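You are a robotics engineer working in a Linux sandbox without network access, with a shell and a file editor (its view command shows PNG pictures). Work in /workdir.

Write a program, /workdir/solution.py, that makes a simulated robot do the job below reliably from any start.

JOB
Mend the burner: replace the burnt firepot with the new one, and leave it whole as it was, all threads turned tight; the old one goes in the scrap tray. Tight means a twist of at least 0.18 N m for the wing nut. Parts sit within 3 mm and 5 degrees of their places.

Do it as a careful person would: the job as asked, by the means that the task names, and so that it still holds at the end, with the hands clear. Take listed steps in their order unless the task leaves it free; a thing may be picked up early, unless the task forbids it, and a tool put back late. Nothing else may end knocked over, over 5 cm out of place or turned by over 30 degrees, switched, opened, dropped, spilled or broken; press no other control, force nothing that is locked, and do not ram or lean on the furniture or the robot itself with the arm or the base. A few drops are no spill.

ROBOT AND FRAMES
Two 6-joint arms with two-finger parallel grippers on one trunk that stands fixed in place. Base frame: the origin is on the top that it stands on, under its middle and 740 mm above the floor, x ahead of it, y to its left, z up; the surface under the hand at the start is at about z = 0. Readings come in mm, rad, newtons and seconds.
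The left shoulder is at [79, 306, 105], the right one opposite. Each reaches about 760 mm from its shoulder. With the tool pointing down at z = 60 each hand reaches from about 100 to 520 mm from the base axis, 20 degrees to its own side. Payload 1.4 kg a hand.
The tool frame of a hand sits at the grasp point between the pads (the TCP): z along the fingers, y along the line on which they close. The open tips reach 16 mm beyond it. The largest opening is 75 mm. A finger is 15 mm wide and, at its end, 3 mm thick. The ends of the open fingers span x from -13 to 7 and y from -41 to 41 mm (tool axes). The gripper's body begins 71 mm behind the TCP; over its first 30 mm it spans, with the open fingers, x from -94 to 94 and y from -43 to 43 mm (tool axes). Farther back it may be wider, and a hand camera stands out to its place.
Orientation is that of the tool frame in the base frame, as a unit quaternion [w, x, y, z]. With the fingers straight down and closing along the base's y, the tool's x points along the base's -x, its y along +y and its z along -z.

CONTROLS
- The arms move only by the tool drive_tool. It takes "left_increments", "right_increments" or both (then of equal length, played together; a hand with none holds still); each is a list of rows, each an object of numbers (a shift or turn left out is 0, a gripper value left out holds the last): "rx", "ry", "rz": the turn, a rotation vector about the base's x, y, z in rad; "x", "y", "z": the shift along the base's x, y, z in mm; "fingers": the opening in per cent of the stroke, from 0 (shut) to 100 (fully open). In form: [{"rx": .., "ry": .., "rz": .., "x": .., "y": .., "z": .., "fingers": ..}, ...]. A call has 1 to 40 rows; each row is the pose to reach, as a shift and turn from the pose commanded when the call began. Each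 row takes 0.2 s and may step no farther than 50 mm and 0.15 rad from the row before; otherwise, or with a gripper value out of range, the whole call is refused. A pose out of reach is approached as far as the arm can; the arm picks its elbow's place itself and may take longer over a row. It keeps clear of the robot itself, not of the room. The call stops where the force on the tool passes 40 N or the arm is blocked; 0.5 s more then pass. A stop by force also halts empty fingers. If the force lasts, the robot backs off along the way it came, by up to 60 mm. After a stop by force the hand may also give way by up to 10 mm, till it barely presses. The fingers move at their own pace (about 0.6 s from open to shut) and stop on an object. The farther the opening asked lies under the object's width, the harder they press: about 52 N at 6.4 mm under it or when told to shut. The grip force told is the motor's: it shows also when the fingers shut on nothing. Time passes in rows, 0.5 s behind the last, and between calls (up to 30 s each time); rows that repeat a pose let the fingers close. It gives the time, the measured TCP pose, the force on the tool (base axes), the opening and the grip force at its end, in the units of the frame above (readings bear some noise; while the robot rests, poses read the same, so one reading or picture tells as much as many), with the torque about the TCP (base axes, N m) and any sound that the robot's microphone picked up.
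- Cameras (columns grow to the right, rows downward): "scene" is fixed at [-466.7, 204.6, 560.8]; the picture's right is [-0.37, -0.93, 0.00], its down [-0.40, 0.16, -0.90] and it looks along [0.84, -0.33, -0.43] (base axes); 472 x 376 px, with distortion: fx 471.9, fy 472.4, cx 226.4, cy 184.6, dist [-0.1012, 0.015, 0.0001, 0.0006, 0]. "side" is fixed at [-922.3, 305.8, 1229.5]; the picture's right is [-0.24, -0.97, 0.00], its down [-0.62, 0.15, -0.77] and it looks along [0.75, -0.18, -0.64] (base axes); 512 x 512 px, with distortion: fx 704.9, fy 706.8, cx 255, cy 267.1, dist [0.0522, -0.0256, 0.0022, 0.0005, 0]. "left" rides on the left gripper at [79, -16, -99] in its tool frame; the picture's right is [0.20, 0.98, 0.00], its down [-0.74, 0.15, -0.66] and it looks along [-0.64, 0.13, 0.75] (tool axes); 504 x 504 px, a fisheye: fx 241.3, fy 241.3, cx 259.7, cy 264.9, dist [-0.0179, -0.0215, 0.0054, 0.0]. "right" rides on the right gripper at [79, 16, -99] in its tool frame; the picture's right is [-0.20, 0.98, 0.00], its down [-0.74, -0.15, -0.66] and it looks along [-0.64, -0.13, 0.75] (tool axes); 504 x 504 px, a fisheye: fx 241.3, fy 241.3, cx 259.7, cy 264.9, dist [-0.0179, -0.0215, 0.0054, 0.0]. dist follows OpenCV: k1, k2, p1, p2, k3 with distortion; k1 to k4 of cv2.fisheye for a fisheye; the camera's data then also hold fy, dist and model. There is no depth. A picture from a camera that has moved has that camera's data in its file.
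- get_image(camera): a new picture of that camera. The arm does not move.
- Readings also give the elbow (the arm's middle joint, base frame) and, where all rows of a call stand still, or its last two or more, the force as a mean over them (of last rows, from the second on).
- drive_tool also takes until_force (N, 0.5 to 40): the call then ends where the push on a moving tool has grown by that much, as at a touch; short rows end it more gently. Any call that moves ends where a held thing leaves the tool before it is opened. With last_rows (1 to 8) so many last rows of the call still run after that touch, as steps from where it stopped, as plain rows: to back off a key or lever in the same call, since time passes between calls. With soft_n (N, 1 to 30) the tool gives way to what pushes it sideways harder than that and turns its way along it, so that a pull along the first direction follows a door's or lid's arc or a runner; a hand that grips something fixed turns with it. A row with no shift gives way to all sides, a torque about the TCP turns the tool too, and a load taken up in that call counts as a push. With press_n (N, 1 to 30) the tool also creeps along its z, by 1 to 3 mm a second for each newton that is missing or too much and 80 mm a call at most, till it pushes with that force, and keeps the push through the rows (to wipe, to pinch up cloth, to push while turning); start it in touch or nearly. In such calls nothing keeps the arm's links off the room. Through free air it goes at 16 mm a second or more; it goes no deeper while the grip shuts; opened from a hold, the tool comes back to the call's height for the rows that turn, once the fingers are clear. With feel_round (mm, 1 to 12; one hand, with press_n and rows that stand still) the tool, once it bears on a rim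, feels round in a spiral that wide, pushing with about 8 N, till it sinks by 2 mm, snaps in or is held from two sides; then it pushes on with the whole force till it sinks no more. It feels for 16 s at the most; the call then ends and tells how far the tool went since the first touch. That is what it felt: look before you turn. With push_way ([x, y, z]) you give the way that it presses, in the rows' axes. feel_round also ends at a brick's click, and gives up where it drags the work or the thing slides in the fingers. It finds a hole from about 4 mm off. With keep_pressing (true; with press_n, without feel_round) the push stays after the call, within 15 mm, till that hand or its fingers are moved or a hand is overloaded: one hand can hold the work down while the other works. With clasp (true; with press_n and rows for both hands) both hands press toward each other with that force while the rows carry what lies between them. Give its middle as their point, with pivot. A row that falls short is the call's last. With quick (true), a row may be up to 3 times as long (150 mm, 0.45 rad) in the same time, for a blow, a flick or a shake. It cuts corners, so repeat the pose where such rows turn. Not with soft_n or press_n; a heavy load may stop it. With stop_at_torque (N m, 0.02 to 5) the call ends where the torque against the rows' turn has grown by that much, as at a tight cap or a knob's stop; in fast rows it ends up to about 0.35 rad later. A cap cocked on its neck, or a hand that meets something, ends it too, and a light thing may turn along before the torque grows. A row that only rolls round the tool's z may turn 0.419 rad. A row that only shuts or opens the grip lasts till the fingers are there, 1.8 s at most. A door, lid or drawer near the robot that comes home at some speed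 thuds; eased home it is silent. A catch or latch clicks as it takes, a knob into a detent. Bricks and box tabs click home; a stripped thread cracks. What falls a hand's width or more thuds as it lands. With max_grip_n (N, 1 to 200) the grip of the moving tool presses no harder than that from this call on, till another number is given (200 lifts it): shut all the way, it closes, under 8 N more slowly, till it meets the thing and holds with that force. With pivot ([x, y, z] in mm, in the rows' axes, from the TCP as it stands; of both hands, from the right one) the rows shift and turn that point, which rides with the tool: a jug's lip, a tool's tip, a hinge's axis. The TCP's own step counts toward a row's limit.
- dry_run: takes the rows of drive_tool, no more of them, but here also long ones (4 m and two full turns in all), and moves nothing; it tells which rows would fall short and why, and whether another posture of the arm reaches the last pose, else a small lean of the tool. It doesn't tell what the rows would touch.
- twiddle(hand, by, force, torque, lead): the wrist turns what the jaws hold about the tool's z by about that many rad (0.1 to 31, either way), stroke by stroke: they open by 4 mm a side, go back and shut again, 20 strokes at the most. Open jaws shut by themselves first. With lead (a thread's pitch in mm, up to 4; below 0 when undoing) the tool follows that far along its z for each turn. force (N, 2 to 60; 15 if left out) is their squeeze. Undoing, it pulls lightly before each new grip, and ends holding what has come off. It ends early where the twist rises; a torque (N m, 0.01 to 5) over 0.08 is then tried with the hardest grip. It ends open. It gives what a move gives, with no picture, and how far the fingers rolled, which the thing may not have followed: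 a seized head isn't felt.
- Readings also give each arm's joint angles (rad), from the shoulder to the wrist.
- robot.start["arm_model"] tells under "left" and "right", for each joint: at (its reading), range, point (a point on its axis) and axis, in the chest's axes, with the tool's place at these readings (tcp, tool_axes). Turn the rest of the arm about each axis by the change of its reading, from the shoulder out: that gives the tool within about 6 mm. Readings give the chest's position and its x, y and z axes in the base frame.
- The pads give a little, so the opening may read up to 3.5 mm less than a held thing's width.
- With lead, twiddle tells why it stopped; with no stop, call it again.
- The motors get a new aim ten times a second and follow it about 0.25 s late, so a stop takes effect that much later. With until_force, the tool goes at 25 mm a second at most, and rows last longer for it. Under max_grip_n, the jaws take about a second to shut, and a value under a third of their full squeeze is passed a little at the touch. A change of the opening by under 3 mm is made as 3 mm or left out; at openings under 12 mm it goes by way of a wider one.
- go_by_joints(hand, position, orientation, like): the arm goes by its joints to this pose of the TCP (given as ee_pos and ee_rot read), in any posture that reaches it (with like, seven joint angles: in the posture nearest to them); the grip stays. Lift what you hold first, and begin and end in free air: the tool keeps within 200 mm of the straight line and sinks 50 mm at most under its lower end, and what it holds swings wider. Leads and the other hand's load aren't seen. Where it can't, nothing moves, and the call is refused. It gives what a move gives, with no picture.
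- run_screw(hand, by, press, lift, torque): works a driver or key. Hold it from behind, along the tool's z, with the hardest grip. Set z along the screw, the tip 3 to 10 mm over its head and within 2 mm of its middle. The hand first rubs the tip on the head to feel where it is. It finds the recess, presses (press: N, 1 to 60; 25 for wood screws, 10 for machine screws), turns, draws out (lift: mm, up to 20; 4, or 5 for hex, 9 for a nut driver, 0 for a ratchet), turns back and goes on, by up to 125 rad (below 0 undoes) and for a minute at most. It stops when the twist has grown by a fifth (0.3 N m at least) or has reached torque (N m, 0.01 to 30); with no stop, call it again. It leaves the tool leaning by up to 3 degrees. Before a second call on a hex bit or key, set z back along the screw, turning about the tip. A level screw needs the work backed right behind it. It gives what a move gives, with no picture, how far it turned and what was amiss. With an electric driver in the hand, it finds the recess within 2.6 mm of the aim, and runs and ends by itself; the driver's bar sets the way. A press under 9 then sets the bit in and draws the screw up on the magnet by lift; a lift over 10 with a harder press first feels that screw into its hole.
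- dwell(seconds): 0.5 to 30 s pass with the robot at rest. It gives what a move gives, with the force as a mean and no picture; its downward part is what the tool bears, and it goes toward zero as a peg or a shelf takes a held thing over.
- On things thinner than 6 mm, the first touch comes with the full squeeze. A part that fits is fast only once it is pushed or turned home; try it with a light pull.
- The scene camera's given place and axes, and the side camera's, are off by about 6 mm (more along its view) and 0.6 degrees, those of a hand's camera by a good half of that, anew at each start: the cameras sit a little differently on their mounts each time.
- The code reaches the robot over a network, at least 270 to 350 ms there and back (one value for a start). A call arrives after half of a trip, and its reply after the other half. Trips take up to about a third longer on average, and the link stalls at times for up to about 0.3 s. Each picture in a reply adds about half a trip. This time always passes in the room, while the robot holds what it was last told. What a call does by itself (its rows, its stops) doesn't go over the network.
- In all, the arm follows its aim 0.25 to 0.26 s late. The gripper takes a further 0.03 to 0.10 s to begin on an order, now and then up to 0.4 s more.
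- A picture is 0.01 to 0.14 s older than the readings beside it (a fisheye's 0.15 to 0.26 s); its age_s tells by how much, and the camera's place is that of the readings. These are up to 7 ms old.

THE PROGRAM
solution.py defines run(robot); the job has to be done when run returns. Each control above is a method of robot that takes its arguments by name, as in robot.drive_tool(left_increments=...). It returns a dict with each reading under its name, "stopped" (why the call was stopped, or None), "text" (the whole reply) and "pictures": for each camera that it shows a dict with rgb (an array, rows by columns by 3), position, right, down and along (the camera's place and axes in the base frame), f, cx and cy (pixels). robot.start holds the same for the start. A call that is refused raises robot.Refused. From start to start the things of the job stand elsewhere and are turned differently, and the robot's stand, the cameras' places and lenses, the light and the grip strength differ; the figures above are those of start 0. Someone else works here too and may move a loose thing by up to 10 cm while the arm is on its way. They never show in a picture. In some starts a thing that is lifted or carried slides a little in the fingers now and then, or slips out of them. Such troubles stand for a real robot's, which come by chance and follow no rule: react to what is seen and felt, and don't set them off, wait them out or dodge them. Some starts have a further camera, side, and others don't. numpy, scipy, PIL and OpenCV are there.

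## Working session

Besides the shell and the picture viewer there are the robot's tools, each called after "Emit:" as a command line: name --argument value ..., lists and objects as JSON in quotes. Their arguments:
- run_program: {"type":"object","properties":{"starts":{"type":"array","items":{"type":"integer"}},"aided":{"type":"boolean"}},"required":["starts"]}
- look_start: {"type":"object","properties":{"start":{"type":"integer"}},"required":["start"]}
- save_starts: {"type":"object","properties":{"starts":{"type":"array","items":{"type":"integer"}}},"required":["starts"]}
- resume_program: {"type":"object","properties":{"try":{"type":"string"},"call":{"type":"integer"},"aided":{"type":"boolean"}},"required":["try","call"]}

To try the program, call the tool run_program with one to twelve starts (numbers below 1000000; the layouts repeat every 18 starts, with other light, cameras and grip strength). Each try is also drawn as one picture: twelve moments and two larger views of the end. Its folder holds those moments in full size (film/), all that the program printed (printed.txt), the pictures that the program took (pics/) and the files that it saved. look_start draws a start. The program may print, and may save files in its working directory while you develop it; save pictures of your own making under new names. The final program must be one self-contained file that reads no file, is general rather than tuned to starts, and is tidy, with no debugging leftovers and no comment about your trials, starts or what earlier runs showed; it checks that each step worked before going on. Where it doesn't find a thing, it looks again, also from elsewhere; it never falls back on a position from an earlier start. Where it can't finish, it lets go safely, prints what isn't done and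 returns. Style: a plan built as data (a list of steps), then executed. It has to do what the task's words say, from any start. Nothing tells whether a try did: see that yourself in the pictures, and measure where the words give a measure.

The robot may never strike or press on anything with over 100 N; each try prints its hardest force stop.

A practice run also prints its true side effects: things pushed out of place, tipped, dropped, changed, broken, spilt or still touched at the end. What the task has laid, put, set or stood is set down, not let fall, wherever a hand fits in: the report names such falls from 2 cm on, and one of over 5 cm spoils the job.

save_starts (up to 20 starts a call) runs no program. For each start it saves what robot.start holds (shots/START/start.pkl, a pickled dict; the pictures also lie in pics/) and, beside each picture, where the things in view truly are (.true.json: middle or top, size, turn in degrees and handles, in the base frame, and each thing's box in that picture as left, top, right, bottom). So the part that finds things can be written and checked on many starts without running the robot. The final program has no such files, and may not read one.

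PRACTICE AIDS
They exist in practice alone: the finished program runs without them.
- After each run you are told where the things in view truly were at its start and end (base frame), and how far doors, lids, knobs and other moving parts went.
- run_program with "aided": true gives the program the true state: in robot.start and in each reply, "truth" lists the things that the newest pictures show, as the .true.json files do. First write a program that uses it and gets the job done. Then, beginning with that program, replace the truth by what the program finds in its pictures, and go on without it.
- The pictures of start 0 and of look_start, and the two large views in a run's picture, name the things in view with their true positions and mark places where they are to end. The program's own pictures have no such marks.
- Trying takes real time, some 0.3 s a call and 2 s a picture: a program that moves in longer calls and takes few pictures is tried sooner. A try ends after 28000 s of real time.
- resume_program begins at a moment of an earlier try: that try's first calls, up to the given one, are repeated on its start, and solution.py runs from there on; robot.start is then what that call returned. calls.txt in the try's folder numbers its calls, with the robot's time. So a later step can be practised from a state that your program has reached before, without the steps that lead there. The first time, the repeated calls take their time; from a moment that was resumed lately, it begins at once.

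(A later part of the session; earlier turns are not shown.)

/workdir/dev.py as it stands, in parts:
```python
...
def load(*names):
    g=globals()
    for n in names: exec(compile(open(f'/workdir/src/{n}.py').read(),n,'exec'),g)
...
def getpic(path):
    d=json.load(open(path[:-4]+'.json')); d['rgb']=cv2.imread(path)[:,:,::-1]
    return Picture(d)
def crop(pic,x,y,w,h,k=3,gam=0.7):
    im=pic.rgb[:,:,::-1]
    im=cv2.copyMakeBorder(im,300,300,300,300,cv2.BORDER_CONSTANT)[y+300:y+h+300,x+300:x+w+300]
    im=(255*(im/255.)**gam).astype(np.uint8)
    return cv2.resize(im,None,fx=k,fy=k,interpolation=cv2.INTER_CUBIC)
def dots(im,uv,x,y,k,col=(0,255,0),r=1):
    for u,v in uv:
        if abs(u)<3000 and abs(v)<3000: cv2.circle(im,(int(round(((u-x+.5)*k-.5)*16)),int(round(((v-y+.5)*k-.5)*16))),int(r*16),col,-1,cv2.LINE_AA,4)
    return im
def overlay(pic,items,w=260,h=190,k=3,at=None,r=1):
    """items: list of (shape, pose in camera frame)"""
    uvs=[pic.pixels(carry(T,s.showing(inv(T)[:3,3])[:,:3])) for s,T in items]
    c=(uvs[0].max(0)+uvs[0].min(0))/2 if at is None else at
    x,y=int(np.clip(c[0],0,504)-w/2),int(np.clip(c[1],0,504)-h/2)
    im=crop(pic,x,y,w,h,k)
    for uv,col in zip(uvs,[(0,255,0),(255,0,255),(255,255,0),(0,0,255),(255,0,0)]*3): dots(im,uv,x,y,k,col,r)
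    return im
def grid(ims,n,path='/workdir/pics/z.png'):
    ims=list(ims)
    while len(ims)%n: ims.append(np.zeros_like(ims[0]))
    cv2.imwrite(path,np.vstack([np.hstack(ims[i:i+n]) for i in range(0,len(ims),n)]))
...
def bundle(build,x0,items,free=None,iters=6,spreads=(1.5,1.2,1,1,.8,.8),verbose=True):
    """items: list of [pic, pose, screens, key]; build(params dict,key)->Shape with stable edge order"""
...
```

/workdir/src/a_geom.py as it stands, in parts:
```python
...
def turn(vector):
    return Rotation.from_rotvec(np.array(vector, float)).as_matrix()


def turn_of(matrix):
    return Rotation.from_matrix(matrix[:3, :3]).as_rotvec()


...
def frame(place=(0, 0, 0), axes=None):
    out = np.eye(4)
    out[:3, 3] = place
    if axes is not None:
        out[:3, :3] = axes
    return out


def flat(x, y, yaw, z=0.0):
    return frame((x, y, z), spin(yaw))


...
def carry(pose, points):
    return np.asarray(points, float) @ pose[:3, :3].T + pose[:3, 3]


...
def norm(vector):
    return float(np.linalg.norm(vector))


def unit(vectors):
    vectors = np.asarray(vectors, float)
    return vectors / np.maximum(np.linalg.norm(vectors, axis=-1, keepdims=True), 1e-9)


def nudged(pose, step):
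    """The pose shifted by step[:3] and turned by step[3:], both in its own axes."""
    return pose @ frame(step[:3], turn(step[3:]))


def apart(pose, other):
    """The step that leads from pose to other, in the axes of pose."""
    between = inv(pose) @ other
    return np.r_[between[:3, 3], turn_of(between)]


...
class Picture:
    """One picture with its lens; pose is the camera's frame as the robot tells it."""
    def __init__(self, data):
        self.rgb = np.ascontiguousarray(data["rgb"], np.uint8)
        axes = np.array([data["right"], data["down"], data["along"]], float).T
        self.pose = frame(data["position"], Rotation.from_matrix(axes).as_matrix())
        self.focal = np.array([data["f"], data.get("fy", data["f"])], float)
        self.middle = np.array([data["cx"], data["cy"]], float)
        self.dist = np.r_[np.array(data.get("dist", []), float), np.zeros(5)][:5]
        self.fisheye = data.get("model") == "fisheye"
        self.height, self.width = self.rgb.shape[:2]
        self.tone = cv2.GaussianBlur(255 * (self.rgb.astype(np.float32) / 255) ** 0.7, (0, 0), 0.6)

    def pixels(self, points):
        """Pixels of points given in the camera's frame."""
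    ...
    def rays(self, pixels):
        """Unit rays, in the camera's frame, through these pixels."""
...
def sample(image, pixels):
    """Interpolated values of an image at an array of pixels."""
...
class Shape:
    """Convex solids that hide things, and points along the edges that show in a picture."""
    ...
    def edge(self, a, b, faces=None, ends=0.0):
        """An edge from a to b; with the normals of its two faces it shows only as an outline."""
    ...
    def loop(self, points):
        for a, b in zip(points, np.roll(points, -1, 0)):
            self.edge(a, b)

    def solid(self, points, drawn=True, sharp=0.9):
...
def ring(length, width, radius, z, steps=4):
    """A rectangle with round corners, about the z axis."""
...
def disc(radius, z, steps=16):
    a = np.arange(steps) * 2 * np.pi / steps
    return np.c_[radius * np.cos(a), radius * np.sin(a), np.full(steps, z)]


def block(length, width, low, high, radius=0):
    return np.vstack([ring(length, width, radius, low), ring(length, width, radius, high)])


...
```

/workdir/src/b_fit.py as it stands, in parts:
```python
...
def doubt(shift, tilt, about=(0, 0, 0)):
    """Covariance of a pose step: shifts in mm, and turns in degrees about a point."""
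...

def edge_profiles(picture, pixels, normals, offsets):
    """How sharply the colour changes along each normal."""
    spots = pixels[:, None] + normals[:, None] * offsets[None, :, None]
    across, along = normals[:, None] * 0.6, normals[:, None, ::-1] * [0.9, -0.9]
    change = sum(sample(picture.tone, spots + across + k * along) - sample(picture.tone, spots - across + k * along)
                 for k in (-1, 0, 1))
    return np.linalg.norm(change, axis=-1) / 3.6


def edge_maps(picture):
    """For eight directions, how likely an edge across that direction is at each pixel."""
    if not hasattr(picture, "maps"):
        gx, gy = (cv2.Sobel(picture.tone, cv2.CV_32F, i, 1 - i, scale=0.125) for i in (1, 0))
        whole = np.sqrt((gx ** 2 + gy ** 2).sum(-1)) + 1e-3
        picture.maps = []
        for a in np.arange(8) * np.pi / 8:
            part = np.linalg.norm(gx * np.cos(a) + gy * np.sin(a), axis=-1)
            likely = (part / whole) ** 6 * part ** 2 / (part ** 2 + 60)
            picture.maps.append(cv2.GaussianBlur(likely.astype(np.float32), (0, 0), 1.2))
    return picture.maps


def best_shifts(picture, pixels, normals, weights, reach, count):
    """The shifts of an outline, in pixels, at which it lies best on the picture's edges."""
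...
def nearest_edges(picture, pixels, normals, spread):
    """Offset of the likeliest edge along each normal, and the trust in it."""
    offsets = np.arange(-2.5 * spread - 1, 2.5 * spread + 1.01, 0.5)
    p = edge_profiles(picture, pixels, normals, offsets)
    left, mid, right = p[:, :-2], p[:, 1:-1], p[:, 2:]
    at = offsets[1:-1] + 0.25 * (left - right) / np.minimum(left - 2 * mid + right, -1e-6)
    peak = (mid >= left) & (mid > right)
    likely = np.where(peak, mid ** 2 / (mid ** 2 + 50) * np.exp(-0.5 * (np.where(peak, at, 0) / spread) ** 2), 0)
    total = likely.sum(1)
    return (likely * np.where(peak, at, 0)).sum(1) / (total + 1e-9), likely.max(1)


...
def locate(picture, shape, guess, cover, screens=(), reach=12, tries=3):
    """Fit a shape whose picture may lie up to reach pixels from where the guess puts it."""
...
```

View /workdir/pics/z.png

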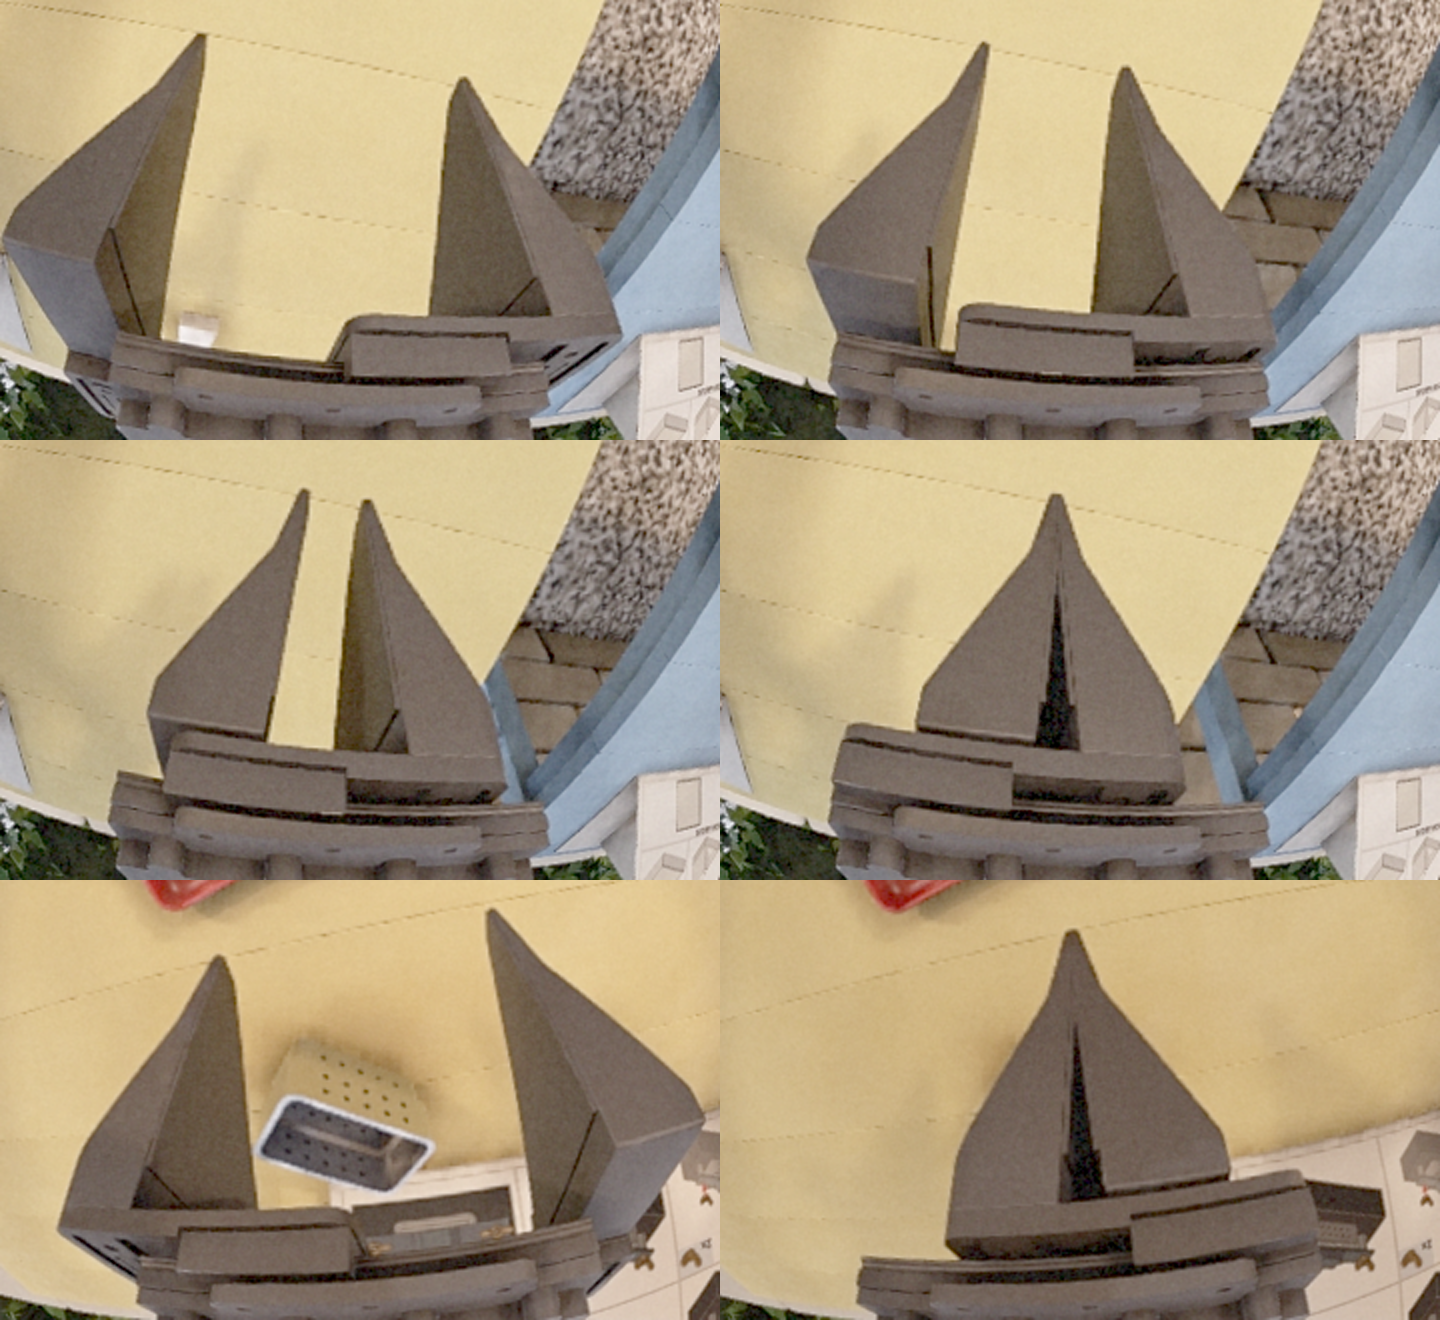

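```bash
cd /workdir && cat >> dev.py <<'E'
def tool_of(r,h):
    q=r[h+'_ee_rot']; return frame(r[h+'_ee_pos'],Rotation.from_quat(list(q[1:])+list(q[:1])).as_matrix())
E
cat > t2.py <<'E'
from dev import *
for s in range(17):
    r=pickle.load(open(f'shots/{s}/start.pkl','rb'))
    out=[]
    for h in ('left','right'):
        p=Picture(r['pictures'][h]); M=inv(tool_of(r,h))@p.pose
        out+= [M[:3,3],np.degrees(turn_of(M)),p.focal[:1],p.middle]
    print(s,*out)
L=pickle.load(open('runs/003_start9/log.pkl','rb'))
def tri(obs):
    A=[];b=[]
    for i,sg,u,v in obs:
        h,gap,_,p,r=L[i]; p=Picture(p); M=inv(tool_of(r,h))@p.pose
        uv=np.array([(u%720+.5)/2-.5+90,(v%440+.5)/2-.5+200])
        d=M[:3,:3]@p.rays(uv); o=M[:3,3]-[0,sg*gap/2,0]
        d[1]*=sg;o[1]*=sg
        Pm=np.eye(3)-np.outer(d,d); A.append(Pm); b.append(Pm@o)
    return np.linalg.lstsq(np.vstack(A),np.concatenate(b),rcond=None)[0]
print('tip',tri([(6,-1,203,34),(8,-1,986,43),(10,-1,305,489),(6,1,463,77),(8,1,1126,67),(10,1,366,499)]))
print('outer',tri([(6,-1,15,208),(8,-1,818,228),(10,-1,156,680),(6,1,600,265),(8,1,1254,255),(10,1,484,688)]))
print('kink',tri([(6,-1,165,85),(8,-1,948,97),(10,-1,278,540),(6,1,490,135),(8,1,1155,122),(10,1,393,552)]))
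print('inner',tri([(6,-1,113,228),(8,-1,930,246),(10,-1,274,696),(6,1,537,277),(8,1,1175,274),(10,1,399,709)]))
print('knee',tri([(6,-1,96,264),(10,-1,264,735)]))
E
python3 t2.py
```

```text
0 [ 80.1  -15.61 -98.97] [-34.36 -28.01  74.7 ] [241.3] [259.7 264.9] [ 78.2   16.3  -99.13] [-29.61 -36.19  96.8 ] [241.3] [259.7 264.9]
1 [ 78.8  -17.8  -99.18] [-34.42 -27.94  74.73] [241.3] [259.7 264.9] [ 79.7  17.3 -99.1] [-29.56 -36.27  96.76] [241.3] [259.7 264.9]
2 [ 80.6  -16.19 -99.05] [-34.43 -27.92  74.61] [241.3] [259.7 264.9] [ 78.3   16.5  -99.41] [-29.49 -36.31  96.73] [241.3] [259.7 264.9]
3 [ 77.45 -16.32 -99.34] [-34.31 -28.05  74.69] [241.3] [259.7 264.9] [ 79.7   15.8  -99.35] [-29.56 -36.4   96.82] [241.3] [259.7 264.9]
4 [ 80.3  -16.3  -99.26] [-34.41 -27.87  74.66] [241.3] [259.7 264.9] [ 78.23  16.74 -99.01] [-29.54 -36.34  96.75] [241.3] [259.7 264.9]
5 [ 78.6  -15.5  -99.15] [-34.49 -27.9   74.66] [241.3] [259.7 264.9] [ 78.8   15.5  -99.23] [-29.64 -36.16  96.77] [241.3] [259.7 264.9]
6 [ 79.34 -14.53 -99.07] [-34.3  -27.97  74.73] [241.3] [259.7 264.9] [ 78.4   16.1  -99.11] [-29.55 -36.26  96.84] [241.3] [259.7 264.9]
7 [ 79.83 -17.24 -99.45] [-34.27 -27.99  74.76] [241.3] [259.7 264.9] [ 78.91  16.8  -99.4 ] [-29.49 -36.28  96.78] [241.3] [259.7 264.9]
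8 [ 79.6  -17.69 -99.11] [-34.23 -27.99  74.72] [241.3] [259.7 264.9] [ 79.17  17.29 -99.14] [-29.42 -36.3   96.81] [241.3] [259.7 264.9]
9 [ 77.7  -15.7  -99.06] [-34.38 -27.96  74.7 ] [241.3] [259.7 264.9] [ 79.5   15.6  -99.52] [-29.46 -36.22  96.78] [241.3] [259.7 264.9]
10 [ 77.9  -16.8  -99.08] [-34.26 -27.94  74.68] [241.3] [259.7 264.9] [ 79.63  16.14 -98.96] [-29.52 -36.1   96.83] [241.3] [259.7 264.9]
11 [ 79.77 -15.66 -99.22] [-34.39 -27.87  74.77] [241.3] [259.7 264.9] [ 78.13  16.15 -99.31] [-29.57 -36.19  96.77] [241.3] [259.7 264.9]
12 [ 78.93 -17.34 -99.13] [-34.31 -28.01  74.74] [241.3] [259.7 264.9] [ 79.13  16.64 -98.97] [-29.55 -36.21  96.81] [241.3] [259.7 264.9]
13 [ 78.2  -17.39 -99.  ] [-34.44 -27.93  74.83] [241.3] [259.7 264.9] [ 79.45  16.81 -99.42] [-29.49 -36.33  96.97] [241.3] [259.7 264.9]
14 [ 80.39 -17.3  -98.96] [-34.24 -27.9   74.72] [241.3] [259.7 264.9] [ 78.44  16.75 -99.37] [-29.49 -36.18  96.74] [241.3] [259.7 264.9]
15 [ 78.7 -15.1 -99.2] [-34.37 -27.89  74.69] [241.3] [259.7 264.9] [ 78.8   16.   -99.13] [-29.46 -36.34  96.77] [241.3] [259.7 264.9]
16 [ 80.13 -15.94 -99.21] [-34.34 -27.77  74.85] [241.3] [259.7 264.9] [ 78.03  16.34 -99.12] [-29.46 -36.2   96.89] [241.3] [259.7 264.9]
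tip [ 0.94  2.99 26.25]
outer [  0.37  27.72 -45.17]
kink [-2.57  9.34  3.9 ]
inner [  2.57   5.18 -49.13]
knee [  4.2    6.32 -58.66]
```

```bash
cd /workdir && cat > t2.py <<'E'
from dev import *
def fingers(P,gap):
    g=type('P',(),P)
    s=Shape(2.5)
    for sg in(-1,1):
        def lvl(z,xn,xf,t,b=0): return [[xn,sg*(gap/2+b),z],[xf,sg*(gap/2+b),z],[xn,sg*(gap/2+t),z],[xf,sg*(gap/2+t),z]]
        a=lvl(g.z0,g.n0,g.f0,g.t0); b=lvl(g.z1,g.n1,g.f1,g.t1); c=lvl(g.z2,g.n2,g.f2,g.t2,g.b2)
        s.solid(a+b,drawn=False); s.solid(b+c,drawn=False)
        Y=np.array([0,sg,0.]);X=np.array([1.,0,0])
        s.edge(a[0],a[2])
        for p,q in((a,b),(b,c)):
            s.edge(p[0],q[0],[X,-Y]); s.edge(p[1],q[1],[-X,-Y]); s.edge(p[2],q[2])
    return s
P=dict(z0=18,n0=4,f0=-4,t0=2.5,z1=-3,n1=3,f1=-13,t1=8,z2=-49,n2=5,f2=-35,t2=27,b2=3)
if __name__=='__main__':
    L=pickle.load(open('runs/003_start9/log.pkl','rb'))
    ims=[]
    for i in (6,8,0,3):
        h,gap,_,p,r=L[i]; p=Picture(p); M=inv(tool_of(r,h))@p.pose
        ims.append(overlay(p,[(fingers(P,gap),inv(M))],360,220,2))
    for s in (0,1):
      r=pickle.load(open(f'shots/{s}/start.pkl','rb'));h='right'
      p=Picture(r['pictures'][h]); M=inv(tool_of(r,h))@p.pose
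      ims.append(overlay(p,[(fingers(P,75),inv(M))],360,220,2))
    grid(ims,2)
E
python3 t2.py
```

```text
(no output)
```

View /workdir/pics/z.png

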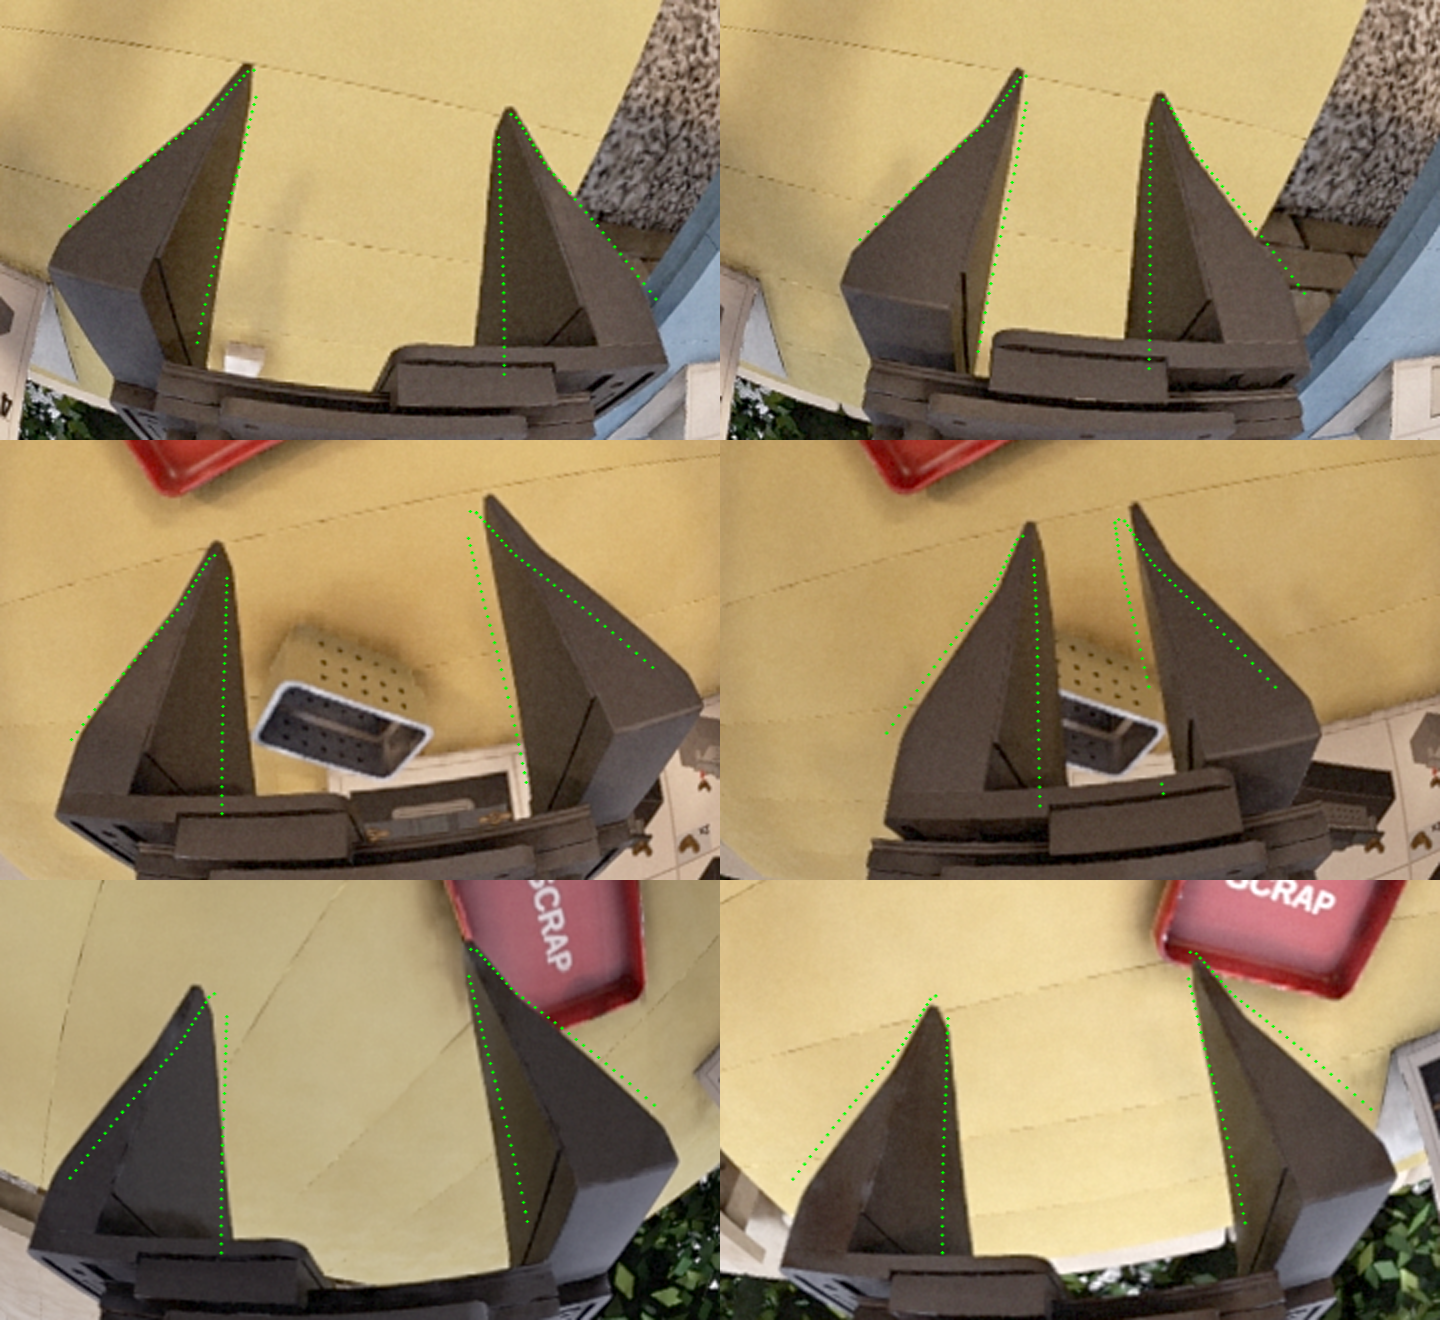

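```bash
cd /workdir && cat > t3.py <<'E'
from dev import *
# polylines in finger frame (x, y outward from the pad plane, z)
V0=dict(to=[2,2.3,16],ti=[2,0,16],k=[1,7,0],o=[2,25,-42],tf=[-5,0,15],f1=[-12,0,0],f2=[-38,0,-35],n1=[3,0.5,0],n2=[5,3,-35])
names=list(V0)
SEG=[('ti','to',None),('to','k',None),('k','o',None),('ti','tf','far'),('tf','f1','far'),('f1','f2','far'),('ti','n1','near'),('n1','n2','near')]
def pts(V,gap,eye_y):
    Ps=[];Ts=[]
    for sg in(-1,1):
        sees_pad=sg*eye_y<gap/2
        margin=abs(sg*eye_y-gap/2)
        for a,b,kind in SEG:
            if kind and (margin<7 or (kind=='far')!=sees_pad): continue
            if kind and gap<20: continue
            n={'ti':3,'to':6,'k':16,'tf':5,'f1':12,'n1':12}[a]
            if (a,b)==('ti','to'): n=2
            s=(np.arange(n)+.5)/n
            A,B=V[names.index(a)],V[names.index(b)]
            Ps.append((A+np.outer(s,B-A)+[0,gap/2,0])*[1,sg,1]); Ts.append(np.tile(unit(B-A)*[1,sg,1],(n,1)))
    return np.vstack(Ps),np.vstack(Ts)
groups=[]
for s in (9,12,16):
    L=pickle.load(open(f'runs/003_start{s}/log.pkl','rb'))
    for hh in('left','right'):
        g=[(Picture(p),gap) for h,gap,_,p,r in L if h==hh]
        Ms=[inv(tool_of(r,h))@Picture(p).pose for h,gap,_,p,r in L if h==hh]
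        groups.append(dict(h=hh,s=s,views=g,M=Ms[1]))
for s in range(17):
    if s in (9,12,16): continue
    r=pickle.load(open(f'shots/{s}/start.pkl','rb'))
    for h in('left','right'):
        p=Picture(r['pictures'][h]); groups.append(dict(h=h,s=s,views=[(p,75.)],M=inv(tool_of(r,h))@p.pose))
V=np.array([V0[n] for n in names],float); Vp=V.copy()
for g in groups:
    g['d']=np.zeros(6); p,gap=g['views'][0]
    P,T=pts(V,gap,g['M'][1,3]); uv=p.pixels(carry(inv(g['M']),P)); nr=unit(p.pixels(carry(inv(g['M']),P+T))-uv)[:,::-1]*[1,-1]
    sh=best_shifts(p,uv,nr,np.ones(len(uv)),12,1)[0]; g['d'][:2]=-sh*115/241
def proj(V,g,d,p,gap):
    P,T=pts(V,gap,g['M'][1,3]); C=inv(nudged(g['M'],d)); uv=p.pixels(carry(C,P))
    return uv,unit(p.pixels(carry(C,P+T*.1))-uv)[:,::-1]*[1,-1]
sig=np.r_[2.2,2.2,3.5,np.radians([.3,.3,.3])]
for it,sp in enumerate([5,5,4,4,3,3,3,2,2,2,1.5,1.5,1,1,1,1,1,1]):
    nv=V.size; H=np.zeros((nv+6*len(groups),)*2); b=np.zeros(len(H)); res=[]
    for k,g in enumerate(groups):
        idx=np.r_[:nv,nv+6*k:nv+6*k+6]
        for p,gap in g['views']:
            uv,nr=proj(V,g,g['d'],p,gap); off,tr=nearest_edges(p,uv,nr,sp); w=tr/(tr+.15)/sp**2
            J=[]
            for i in range(nv):
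                W=V.copy(); W.flat[i]+=.01; J.append(((proj(W,g,g['d'],p,gap)[0]-uv)*nr).sum(1)/.01)
            for i in range(6):
                d=g['d'].copy(); d[i]+=1e-4; J.append(((proj(V,g,d,p,gap)[0]-uv)*nr).sum(1)/1e-4)
            J=np.array(J).T; H[np.ix_(idx,idx)]+=J.T@(J*w[:,None]); b[idx]+=J.T@(w*off); res+=list(off[tr>.3])
        j=idx[nv:]; H[j,j]+=1/sig**2; b[j]-=g['d']/sig**2
    j=np.arange(nv); H[j,j]+=1/9; b[j]-=(V-Vp).ravel()/9
    x=np.linalg.solve(H,b); V+=x[:nv].reshape(-1,3)
    for k,g in enumerate(groups): g['d']+=x[nv+6*k:nv+6*k+6]
    print(it,np.std(res),len(res))
for n,v in zip(names,V): print(n,v)
for h in('left','right'):
    for g in groups:
        if g['h']==h: print(h,g['s'],g['M'][:3,3],nudged(g['M'],g['d'])[:3,3],g['d'][:3],np.degrees(g['d'][3:]))
    A=np.array([nudged(g['M'],g['d'])[:3,3] for g in groups if g['h']==h]); print(A.mean(0),A.std(0))
ims=[]
for g,i in((groups[0],0),(groups[1],2),(groups[2],4),(groups[3],5),(groups[8],0),(groups[9],0)):
    p,gap=g['views'][i]; ims.append(dots(crop(p,150,200,230,140,3,.6),proj(V,g,g['d'],p,gap)[0],150,200,3))
grid(ims,2)
E
python3 t3.py
```

```text
0 1.8369767876215226 4777
1 1.2756144095793782 4900
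2 0.877727096102196 4897
3 0.7854494280483975 4899
4 0.7144562620795045 4896
5 0.6174963628941822 4893
6 0.5846166801922713 4894
7 0.514092616350447 4886
8 0.4404898730329883 4885
9 0.433924263114875 4883
10 0.4089869990559579 4877
11 0.39667857974275006 4878
12 0.3940253652183296 4851
13 0.3796216657405265 4854
14 0.37744001863158594 4855
15 0.3780238560029254 4854
16 0.37802808529673715 4855
17 0.3778694074456254 4855
to [ 7.55  2.29 14.01]
ti [ 6.65  0.09 14.77]
k [  8.15   6.83 -13.63]
o [  8.58  19.22 -44.25]
tf [-3.44 -0.06 14.39]
f1 [-15.4   -0.19   0.41]
f2 [-43.     1.6  -30.42]
n1 [3.  0.5 0. ]
n2 [  5.   3. -35.]
left 9 [ 77.65 -15.39 -99.2 ] [  78.32  -13.59 -101.9 ] [ 1.9   1.55 -2.23] [-0.06 -0.07  0.4 ]
left 12 [ 79.04 -17.55 -99.14] [ 76.45 -11.75 -95.03] [5.15 0.08 5.54] [ 0.31 -0.24  0.3 ]
left 16 [ 80.28 -15.88 -98.95] [ 79.79 -16.36 -95.08] [-0.57 -2.25  3.18] [ 0.07 -0.21 -0.07]
left 0 [ 80.1  -15.61 -98.97] [ 77.24 -16.03 -96.01] [-0.99  0.1   4.02] [-0.02 -0.11 -0.16]
left 1 [ 78.8  -17.8  -99.18] [ 74.85 -11.5  -97.82] [5.36 2.97 4.41] [ 0.05  0.11 -0.3 ]
left 2 [ 80.6  -16.19 -99.05] [ 80.43 -16.65 -98.99] [-0.48  0.02  0.1 ] [-0.01 -0.02 -0.02]
left 3 [ 77.45 -16.32 -99.34] [ 77.49 -15.24 -97.3 ] [ 1.07 -1.21  1.66] [0.12 0.11 0.13]
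left 4 [ 80.3  -16.3  -99.26] [ 74.62 -16.66 -92.38] [-1.52 -0.38  8.79] [0.09 0.04 0.12]
left 5 [ 78.6  -15.5  -99.15] [  83.96  -14.32 -102.46] [ 2.25 -1.61 -5.78] [ 0.12 -0.04 -0.2 ]
left 6 [ 79.34 -14.53 -99.07] [ 77.37 -19.77 -97.55] [-5.54 -0.35  1.72] [ 0.12 -0.3  -0.1 ]
left 7 [ 79.83 -17.24 -99.45] [ 78.57 -12.76 -98.36] [4.13 0.9  2.22] [0.06 0.28 0.05]
left 8 [ 79.6  -17.69 -99.11] [ 80.14 -18.2  -94.71] [-0.38 -3.36  2.92] [0.13 0.32 0.25]
left 10 [ 77.9  -16.8  -99.08] [ 77.46 -15.   -95.01] [ 1.68 -2.07  3.59] [-0.16  0.15  0.09]
left 11 [ 79.77 -15.66 -99.22] [ 77.35 -15.79 -96.59] [-0.63  0.04  3.52] [-0.01 -0.16 -0.33]
left 13 [ 78.2  -17.39 -99.  ] [  79.94  -15.31 -102.76] [ 2.4   1.49 -3.68] [ 0.08 -0.04  0.06]
left 14 [ 80.39 -17.3  -98.96] [  80.22  -15.69 -106.51] [ 1.54  5.32 -5.38] [-0.02  0.12  0.2 ]
left 15 [ 78.7 -15.1 -99.2] [  78.84  -17.79 -102.98] [-2.6   1.97 -3.3 ] [-0.05 -0.05  0.02]
[ 78.41 -15.44 -98.32] [2.19 2.13 3.68]
right 9 [ 79.39  15.68 -99.03] [ 75.82   9.85 -97.79] [-4.99  2.7   4.01] [-0.14  0.52  0.1 ]
right 12 [ 79.19  16.56 -99.24] [ 78.26   8.03 -97.65] [-8.17  0.94  2.94] [ 0.15  0.18 -0.07]
right 16 [ 78.18  16.58 -99.43] [ 74.    14.13 -95.51] [-1.54  0.89  5.97] [-0.1   0.37  0.32]
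right 0 [ 78.2   16.3  -99.13] [ 74.63  18.13 -97.09] [2.51 1.02 3.6 ] [-0.11  0.16 -0.39]
right 1 [ 79.7  17.3 -99.1] [ 81.86  16.3  -97.19] [-1.41 -2.7   0.18] [0.16 0.1  0.27]
right 2 [ 78.3   16.5  -99.41] [  79.34   15.64 -101.13] [-1.05  0.5  -1.85] [-0.03  0.06  0.07]
right 3 [ 79.7   15.8  -99.35] [ 76.6   16.35 -95.95] [ 1.17 -0.04  4.48] [-0.08  0.09  0.17]
right 4 [ 78.23  16.74 -99.01] [ 75.68  14.15 -92.15] [-2.02 -2.24  7.16] [0.21 0.18 0.52]
right 5 [ 78.8   15.5  -99.23] [  79.71   15.45 -101.09] [-0.23  0.55 -1.99] [-0.15  0.2   0.29]
right 6 [ 78.4   16.1  -99.11] [ 78.59  14.77 -99.81] [-1.34  0.52 -0.47] [-0.06  0.02 -0.16]
right 7 [ 78.91  16.8  -99.4 ] [  78.95   15.74 -101.45] [-1.05  1.48 -1.43] [-0.16  0.07  0.08]
right 8 [ 79.17  17.29 -99.14] [ 81.46  19.09 -98.71] [ 1.3  -2.25 -1.39] [0.14 0.18 0.16]
right 10 [ 79.63  16.14 -98.96] [  83.74   15.54 -103.38] [-1.41 -0.05 -5.9 ] [-0.11 -0.1   0.36]
right 11 [ 78.13  16.15 -99.31] [  77.93   18.91 -101.7 ] [ 2.75  1.29 -2.03] [-0.13  0.07 -0.1 ]
right 13 [ 79.45  16.81 -99.42] [ 77.11  17.44 -99.23] [1.1  1.5  1.56] [0.03 0.27 0.01]
right 14 [ 78.44  16.75 -99.37] [ 77.55  14.83 -96.67] [-1.7  -0.84  2.86] [-0.    0.1   0.29]
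right 15 [ 78.8   16.   -99.13] [ 78.09  17.65 -98.05] [ 1.76 -0.43  1.04] [0.1  0.26 0.38]
[ 78.2   15.41 -98.5 ] [2.49 2.8  2.69]
```

View /workdir/pics/z.png

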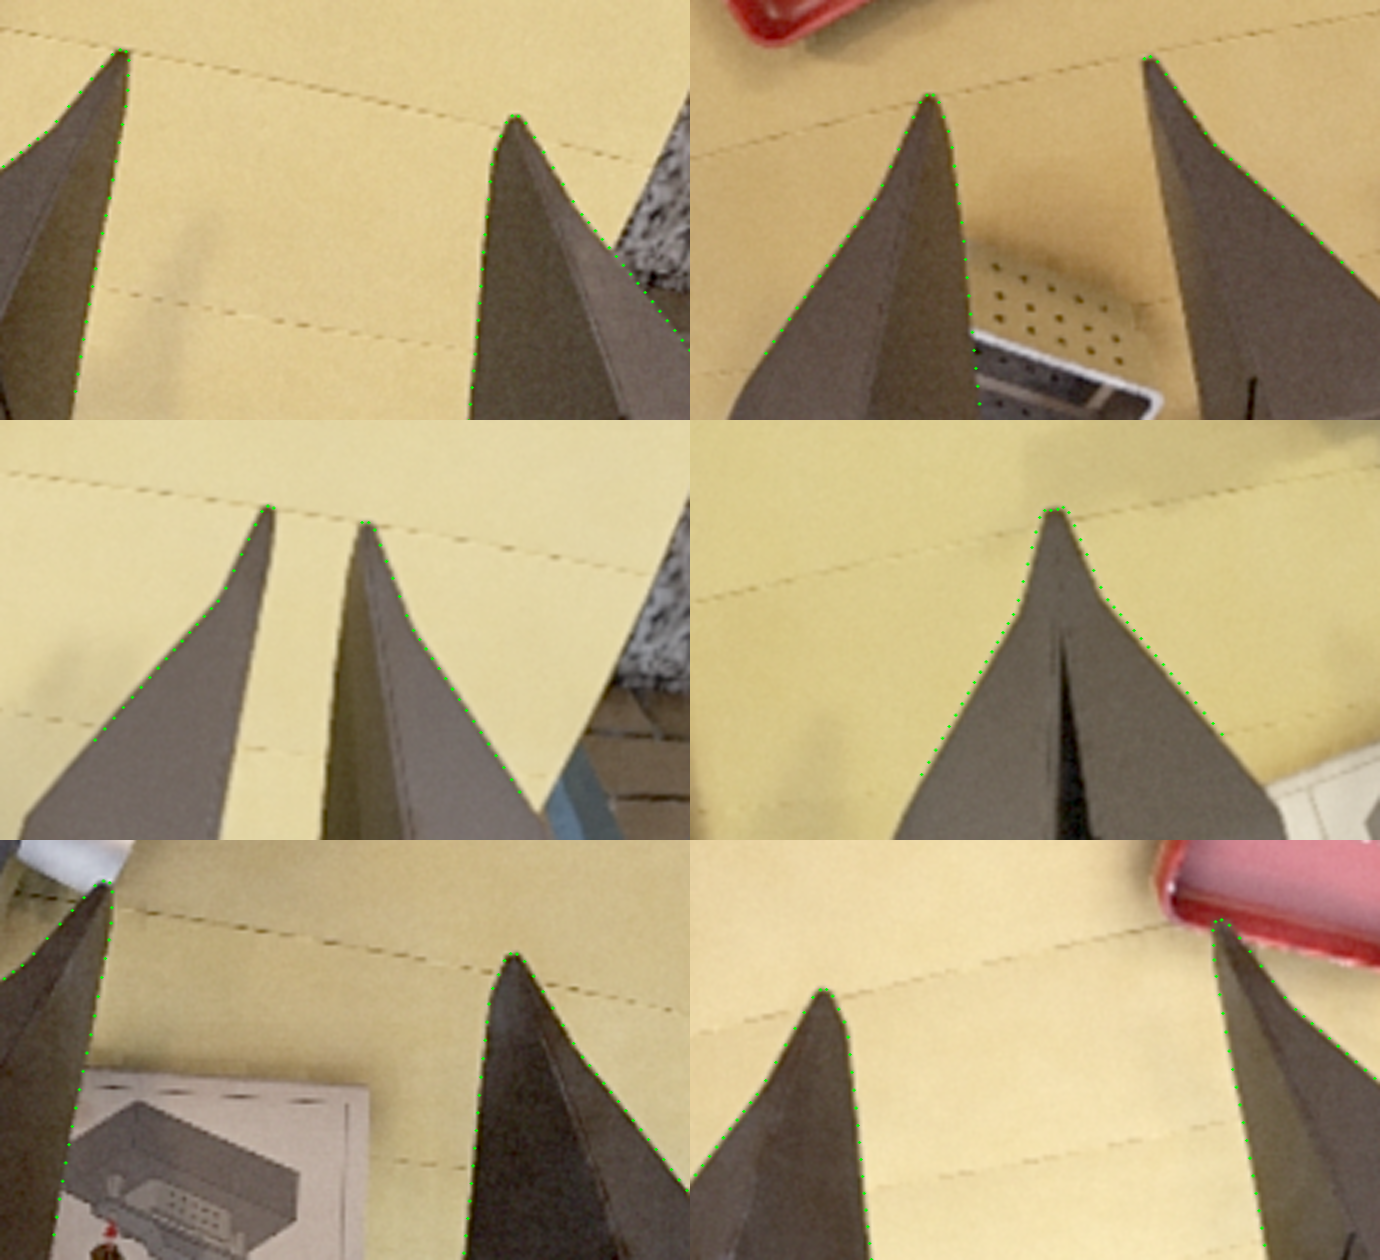

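```bash
cd /workdir && cat > t1b.py <<'E'
from dev import *
def burner(P,key=None):
    g=type('P',(),P)
    s=Shape()
    s.solid(np.vstack([ring(g.L,g.W,0,g.z0),ring(g.L,g.W,0,g.H)]))
    s.solid(block(g.pl,g.pw,g.H,g.ph,g.pr)); s.loop(ring(g.il,g.iw,g.ir,g.ph))
    s.solid(block(g.bl,g.bw,82,g.bt),drawn=False); s.loop(ring(g.bl,g.bw,0,g.bt))
    s.solid(np.vstack([ring(g.h0,g.bw,0,g.bt),ring(g.h1,g.bw,0,g.ht)]),drawn=False); s.loop(ring(g.h1,g.bw,0,g.ht))
    for x in(-g.sx,g.sx): s.solid(rod(g.nr,87,g.nt)+[x,0,0],drawn=False); s.loop(disc(g.nr,g.nt)+[x,0,0]); s.loop(disc(g.ni,g.nt)+[x,0,0])
    return s
B=flat(300,-46,np.radians(-64))
pics=[getpic(f) for f in sorted(glob.glob('runs/002_start3/pics/*right.png'))[2:]]
for ex in (0.7,1.0,1.5,2.2):
  P=dict(L=180,W=104,z0=0,H=50,pl=90,pw=54,ph=82,pr=8,il=84,iw=48,ir=5,bl=164,bw=28,bt=87,h0=50,h1=32,ht=102,sx=68,nr=7.5,nt=98,ni=3.5)
  s=burner(P); items=[]
  for p in pics:
    p.tone=cv2.GaussianBlur(255*(p.rgb.astype(np.float32)/255)**ex*1.6**(ex-.7),(0,0),.6)
    T=inv(p.pose)@B; t=time.time()
    f=locate(p,s,T,doubt(5,3,inv(T)[:3,3]),reach=25)
    items.append([p,f.pose,(),0])
  print(ex)
  P=bundle(burner,P,items,[n for n in P if n not in('sx','bt','h0')])
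E
python3 t1b.py
```

```text
0.7
{'L': (179.0, 0.25), 'W': (103.25, 0.17), 'z0': (1.33, 0.54), 'H': (49.87, 0.17), 'pl': (89.79, 0.22), 'pw': (54.19, 0.11), 'ph': (82.35, 0.12), 'pr': (7.95, 0.29), 'il': (83.34, 0.34), 'iw': (47.37, 0.11), 'ir': (6.14, 0.44), 'bl': (163.6, 0.24), 'bw': (28.45, 0.07), 'h1': (32.15, 0.14), 'ht': (102.88, 0.16), 'nr': (7.48, 0.06), 'nt': (97.73, 0.14), 'ni': (3.41, 0.08)}
1.0
{'L': (179.3, 0.25), 'W': (103.45, 0.17), 'z0': (0.42, 0.55), 'H': (49.74, 0.17), 'pl': (89.79, 0.22), 'pw': (54.15, 0.11), 'ph': (82.27, 0.11), 'pr': (7.94, 0.29), 'il': (83.56, 0.32), 'iw': (47.68, 0.11), 'ir': (6.18, 0.43), 'bl': (163.58, 0.23), 'bw': (28.2, 0.07), 'h1': (32.08, 0.14), 'ht': (102.81, 0.16), 'nr': (7.44, 0.06), 'nt': (97.74, 0.14), 'ni': (3.56, 0.08)}
1.5
{'L': (179.54, 0.25), 'W': (103.68, 0.17), 'z0': (-0.13, 0.56), 'H': (49.7, 0.17), 'pl': (89.66, 0.23), 'pw': (54.04, 0.11), 'ph': (82.17, 0.12), 'pr': (7.85, 0.3), 'il': (83.77, 0.33), 'iw': (48.05, 0.11), 'ir': (6.21, 0.43), 'bl': (163.76, 0.24), 'bw': (27.91, 0.07), 'h1': (31.95, 0.14), 'ht': (102.69, 0.16), 'nr': (7.3, 0.06), 'nt': (97.7, 0.14), 'ni': (3.72, 0.08)}
2.2
{'L': (179.63, 0.26), 'W': (103.78, 0.18), 'z0': (-0.55, 0.57), 'H': (49.62, 0.18), 'pl': (89.47, 0.27), 'pw': (53.74, 0.12), 'ph': (82.03, 0.12), 'pr': (7.79, 0.34), 'il': (84.09, 0.37), 'iw': (48.25, 0.12), 'ir': (6.35, 0.46), 'bl': (163.77, 0.25), 'bw': (27.53, 0.08), 'h1': (31.81, 0.15), 'ht': (102.08, 0.18), 'nr': (7.14, 0.06), 'nt': (97.59, 0.14), 'ni': (3.88, 0.08)}
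```

```bash
cd /workdir && python3 - <<'E'
import re
s=open('src/a_geom.py').read()
s=s.replace('''        self.tone = cv2.GaussianBlur(255 * (self.rgb.astype(np.float32) / 255) ** 0.7, (0, 0), 0.6)
''','''        self.light = cv2.GaussianBlur((self.rgb.astype(np.float32) / 255) ** 1.4, (0, 0), 0.6)
        self.tone = 255 * np.sqrt(self.light + 0.002)
''')
open('src/a_geom.py','w').write(s)
s=open('src/b_fit.py').read()
a=s.index('def edge_profiles'); b=s.index('def edge_maps')
s=s[:a]+'''def edge_profiles(picture, pixels, normals, offsets):
    """How sharply the colour changes along each normal, and the factor that turns this into contrast."""
    spots = pixels[:, None] + normals[:, None] * offsets[None, :, None]
    across, along = normals[:, None] * 0.6, normals[:, None, ::-1] * [0.9, -0.9]
    ahead, behind = (sum(sample(picture.light, spots + side * across + k * along) for k in (-1, 0, 1)) / 3
                     for side in (1, -1))
    return np.linalg.norm(ahead - behind, axis=-1), 106 / np.sqrt((ahead + behind).mean(-1) / 2 + 0.002)


'''+s[b:]
s=s.replace('''    p = edge_profiles(picture, pixels, normals, offsets)
''','''    p, gain = edge_profiles(picture, pixels, normals, offsets)
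''').replace('''np.minimum(left - 2 * mid + right, -1e-6)''','''np.minimum(left - 2 * mid + right, -1e-9)''').replace('''    likely = np.where(peak, mid ** 2 / (mid ** 2 + 50) * np.exp''','''    power = (mid * gain[:, 1:-1]) ** 2
    likely = np.where(peak, power / (power + 50) * np.exp''')
open('src/b_fit.py','w').write(s)
s=open('t3.py').read()
s=s.replace("for h,gap,_,p,r in L if h==hh]\n        Ms","for h,gap,_,p,r in L if h==hh and gap>5]\n        Ms").replace("(groups[3],5)","(groups[3],4)")
s=s.replace("V0=dict(to=[2,2.3,16],ti=[2,0,16],k=[1,7,0],o=[2,25,-42],tf=[-5,0,15],f1=[-12,0,0],f2=[-38,0,-35],","V0=dict(to=[7,2.4,15],ti=[7,0,15.5],k=[7,7,-13],o=[7,19,-43],tf=[-3,0,15.5],f1=[-15,0,0],f2=[-43,1.5,-30],")
s=s.replace("print(it,np.std(res),len(res))","pass").replace("        if g['h']==h: print","        if g['h']==h and g['s'] in(9,12,16,3): print").replace("A=np.array([nudged(g['M'],g['d'])[:3,3] for g in groups if g['h']==h]); print(A.mean(0),A.std(0))","A=np.array([g['d']*[1,1,1,57,57,57] for g in groups if g['h']==h]); print(A.mean(0),A.std(0),np.std(res))")
open('t3.py','w').write(s)
E
python3 t3.py
cat > t4.py <<'E'
from dev import *
for s in (0,5,9):
  r=pickle.load(open(f'shots/{s}/start.pkl','rb'))
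  for h in('left','right'):
    m=r['arm_model'][h]; P=np.array(m['point']);A=np.array(m['axis']); q=np.array(m['at'])
    def fk(qq):
        T=np.eye(4)
        for p,a,d in zip(P,A,qq-q):
            R=turn(a*d); T=T@frame(p-R@p,R)
        return T@frame(m['tcp'],np.array(m['tool_axes']).T)
    def pts(qq):
        T=np.eye(4);o=[];ax=[]
        for p,a,d in zip(P,A,qq-q):
            o.append(carry(T,p));ax.append(T[:3,:3]@a);R=turn(a*d); T=T@frame(p-R@p,R)
        return np.array(o),np.array(ax)
    q0=np.array([0,0,0,np.pi/2,np.pi/2,np.pi/2,0])
    if s==0: print(np.hstack(pts(q0)));print(fk(q0))
    else: print(fk(q0)[:3,3])
    if s==9:
        for hh,gap,_,p,rr in pickle.load(open(f'runs/003_start{s}/log.pkl','rb'))[::3]:
            if hh==h: print(apart(frame(rr['chest position'])@fk(np.array(rr[h+'_joint angles'])),tool_of(rr,h))*[1,1,1,57,57,57],rr[h+'_joint angles'])
E
python3 t4.py
```

```text
to [ 7.49  2.81 14.89]
ti [ 6.92  0.18 14.83]
k [  7.76   7.59 -12.95]
o [  7.89  19.85 -42.65]
tf [-3.56  0.14 14.79]
f1 [-16.32   0.1    0.41]
f2 [-43.48   1.95 -29.54]
n1 [3.  0.5 0. ]
n2 [  5.   3. -35.]
left 9 [ 77.65 -15.39 -99.2 ] [  79.35  -14.32 -102.81] [ 1.39  1.28 -3.68] [-0.16  0.14  0.37]
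left 12 [ 79.04 -17.55 -99.14] [ 77.53 -12.43 -95.8 ] [ 4.7  -0.3   4.17] [ 0.17 -0.03  0.26]
left 16 [ 80.28 -15.88 -98.95] [ 80.86 -17.24 -95.84] [-1.21 -2.68  1.8 ] [-0.08  0.05 -0.09]
left 3 [ 77.45 -16.32 -99.34] [ 78.24 -15.5  -98.2 ] [ 0.97 -1.21  0.46] [0.07 0.14 0.2 ]
[0.52 0.04 0.25 0.01 0.08 0.09] [2.72 2.04 3.93 0.09 0.12 0.18] 0.1729659797780731
right 9 [ 79.39  15.68 -99.03] [ 76.7   10.39 -98.56] [-4.64  2.49  2.79] [-0.2   0.35  0.08]
right 12 [ 79.19  16.56 -99.24] [ 79.3    8.51 -98.52] [-7.9   0.67  1.54] [ 0.05  0.03 -0.06]
right 16 [ 78.18  16.58 -99.43] [ 74.8   14.86 -96.4 ] [-1.    0.77  4.69] [-0.13  0.13  0.28]
right 3 [ 79.7   15.8  -99.35] [ 77.09  16.62 -96.71] [1.34 0.06 3.56] [-0.    0.05  0.12]
[-0.62  0.12  0.13 -0.02  0.08  0.06] [2.62 1.42 3.27 0.12 0.11 0.23] 0.1729659797780731
[[ 60.   300.   -40.9    0.     0.    -1.  ]
 [ 79.96 300.    -0.     0.     1.     0.  ]
 [ 79.96 300.     0.     0.     0.     0.  ]
 [ 80.04 300.   264.02   0.     1.    -0.  ]
 [325.01 299.99 324.02   0.     1.     0.  ]
 [364.53 299.98 250.08   1.    -0.    -0.  ]
 [324.97 300.02 214.72  -0.     0.     1.  ]]
[[ -1.    -0.     0.   280.99]
 [ -0.     1.    -0.   300.07]
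 [ -0.    -0.    -1.    83.78]
 [  0.     0.     0.     1.  ]]
[[  60.   -300.    -40.9     0.      0.      1.  ]
 [  80.   -299.97    0.      0.      1.      0.  ]
 [  80.   -299.97    0.      0.      0.      0.  ]
 [  79.99 -300.01  264.04    0.      1.     -0.  ]
 [ 325.   -300.02  324.06    0.      1.     -0.  ]
 [ 364.46 -300.04  250.07   -1.      0.      0.  ]
 [ 325.   -300.02  214.74   -0.     -0.     -1.  ]]
[[  -1.      0.     -0.    280.9 ]
 [   0.      1.     -0.   -300.03]
 [   0.     -0.     -1.     83.8 ]
 [   0.      0.      0.      1.  ]]
[281.01 300.03  83.75]
[ 281.05 -299.99   83.68]
[281.02 300.    83.77]
[-0.02  0.08  0.41  0.04  0.15 -0.02] [0.009, 0.414, 0.0, 1.354, 1.529, 1.562, 0.01]
[ 0.19 -0.13  0.5   0.02  0.04  0.1 ] [0.007, 0.403, 0.0, 1.363, 1.531, 1.562, 0.01]
[ 280.97 -300.01   83.68]
[-0.22  0.3  -0.1  -0.12 -0.09 -0.14] [0.007, 0.422, 0.0, 1.337, 1.524, 1.566, 0.009]
[-0.1  -0.02 -0.17 -0.02  0.04 -0.03] [0.007, 0.421, 0.0, 1.339, 1.525, 1.564, 0.009]
```

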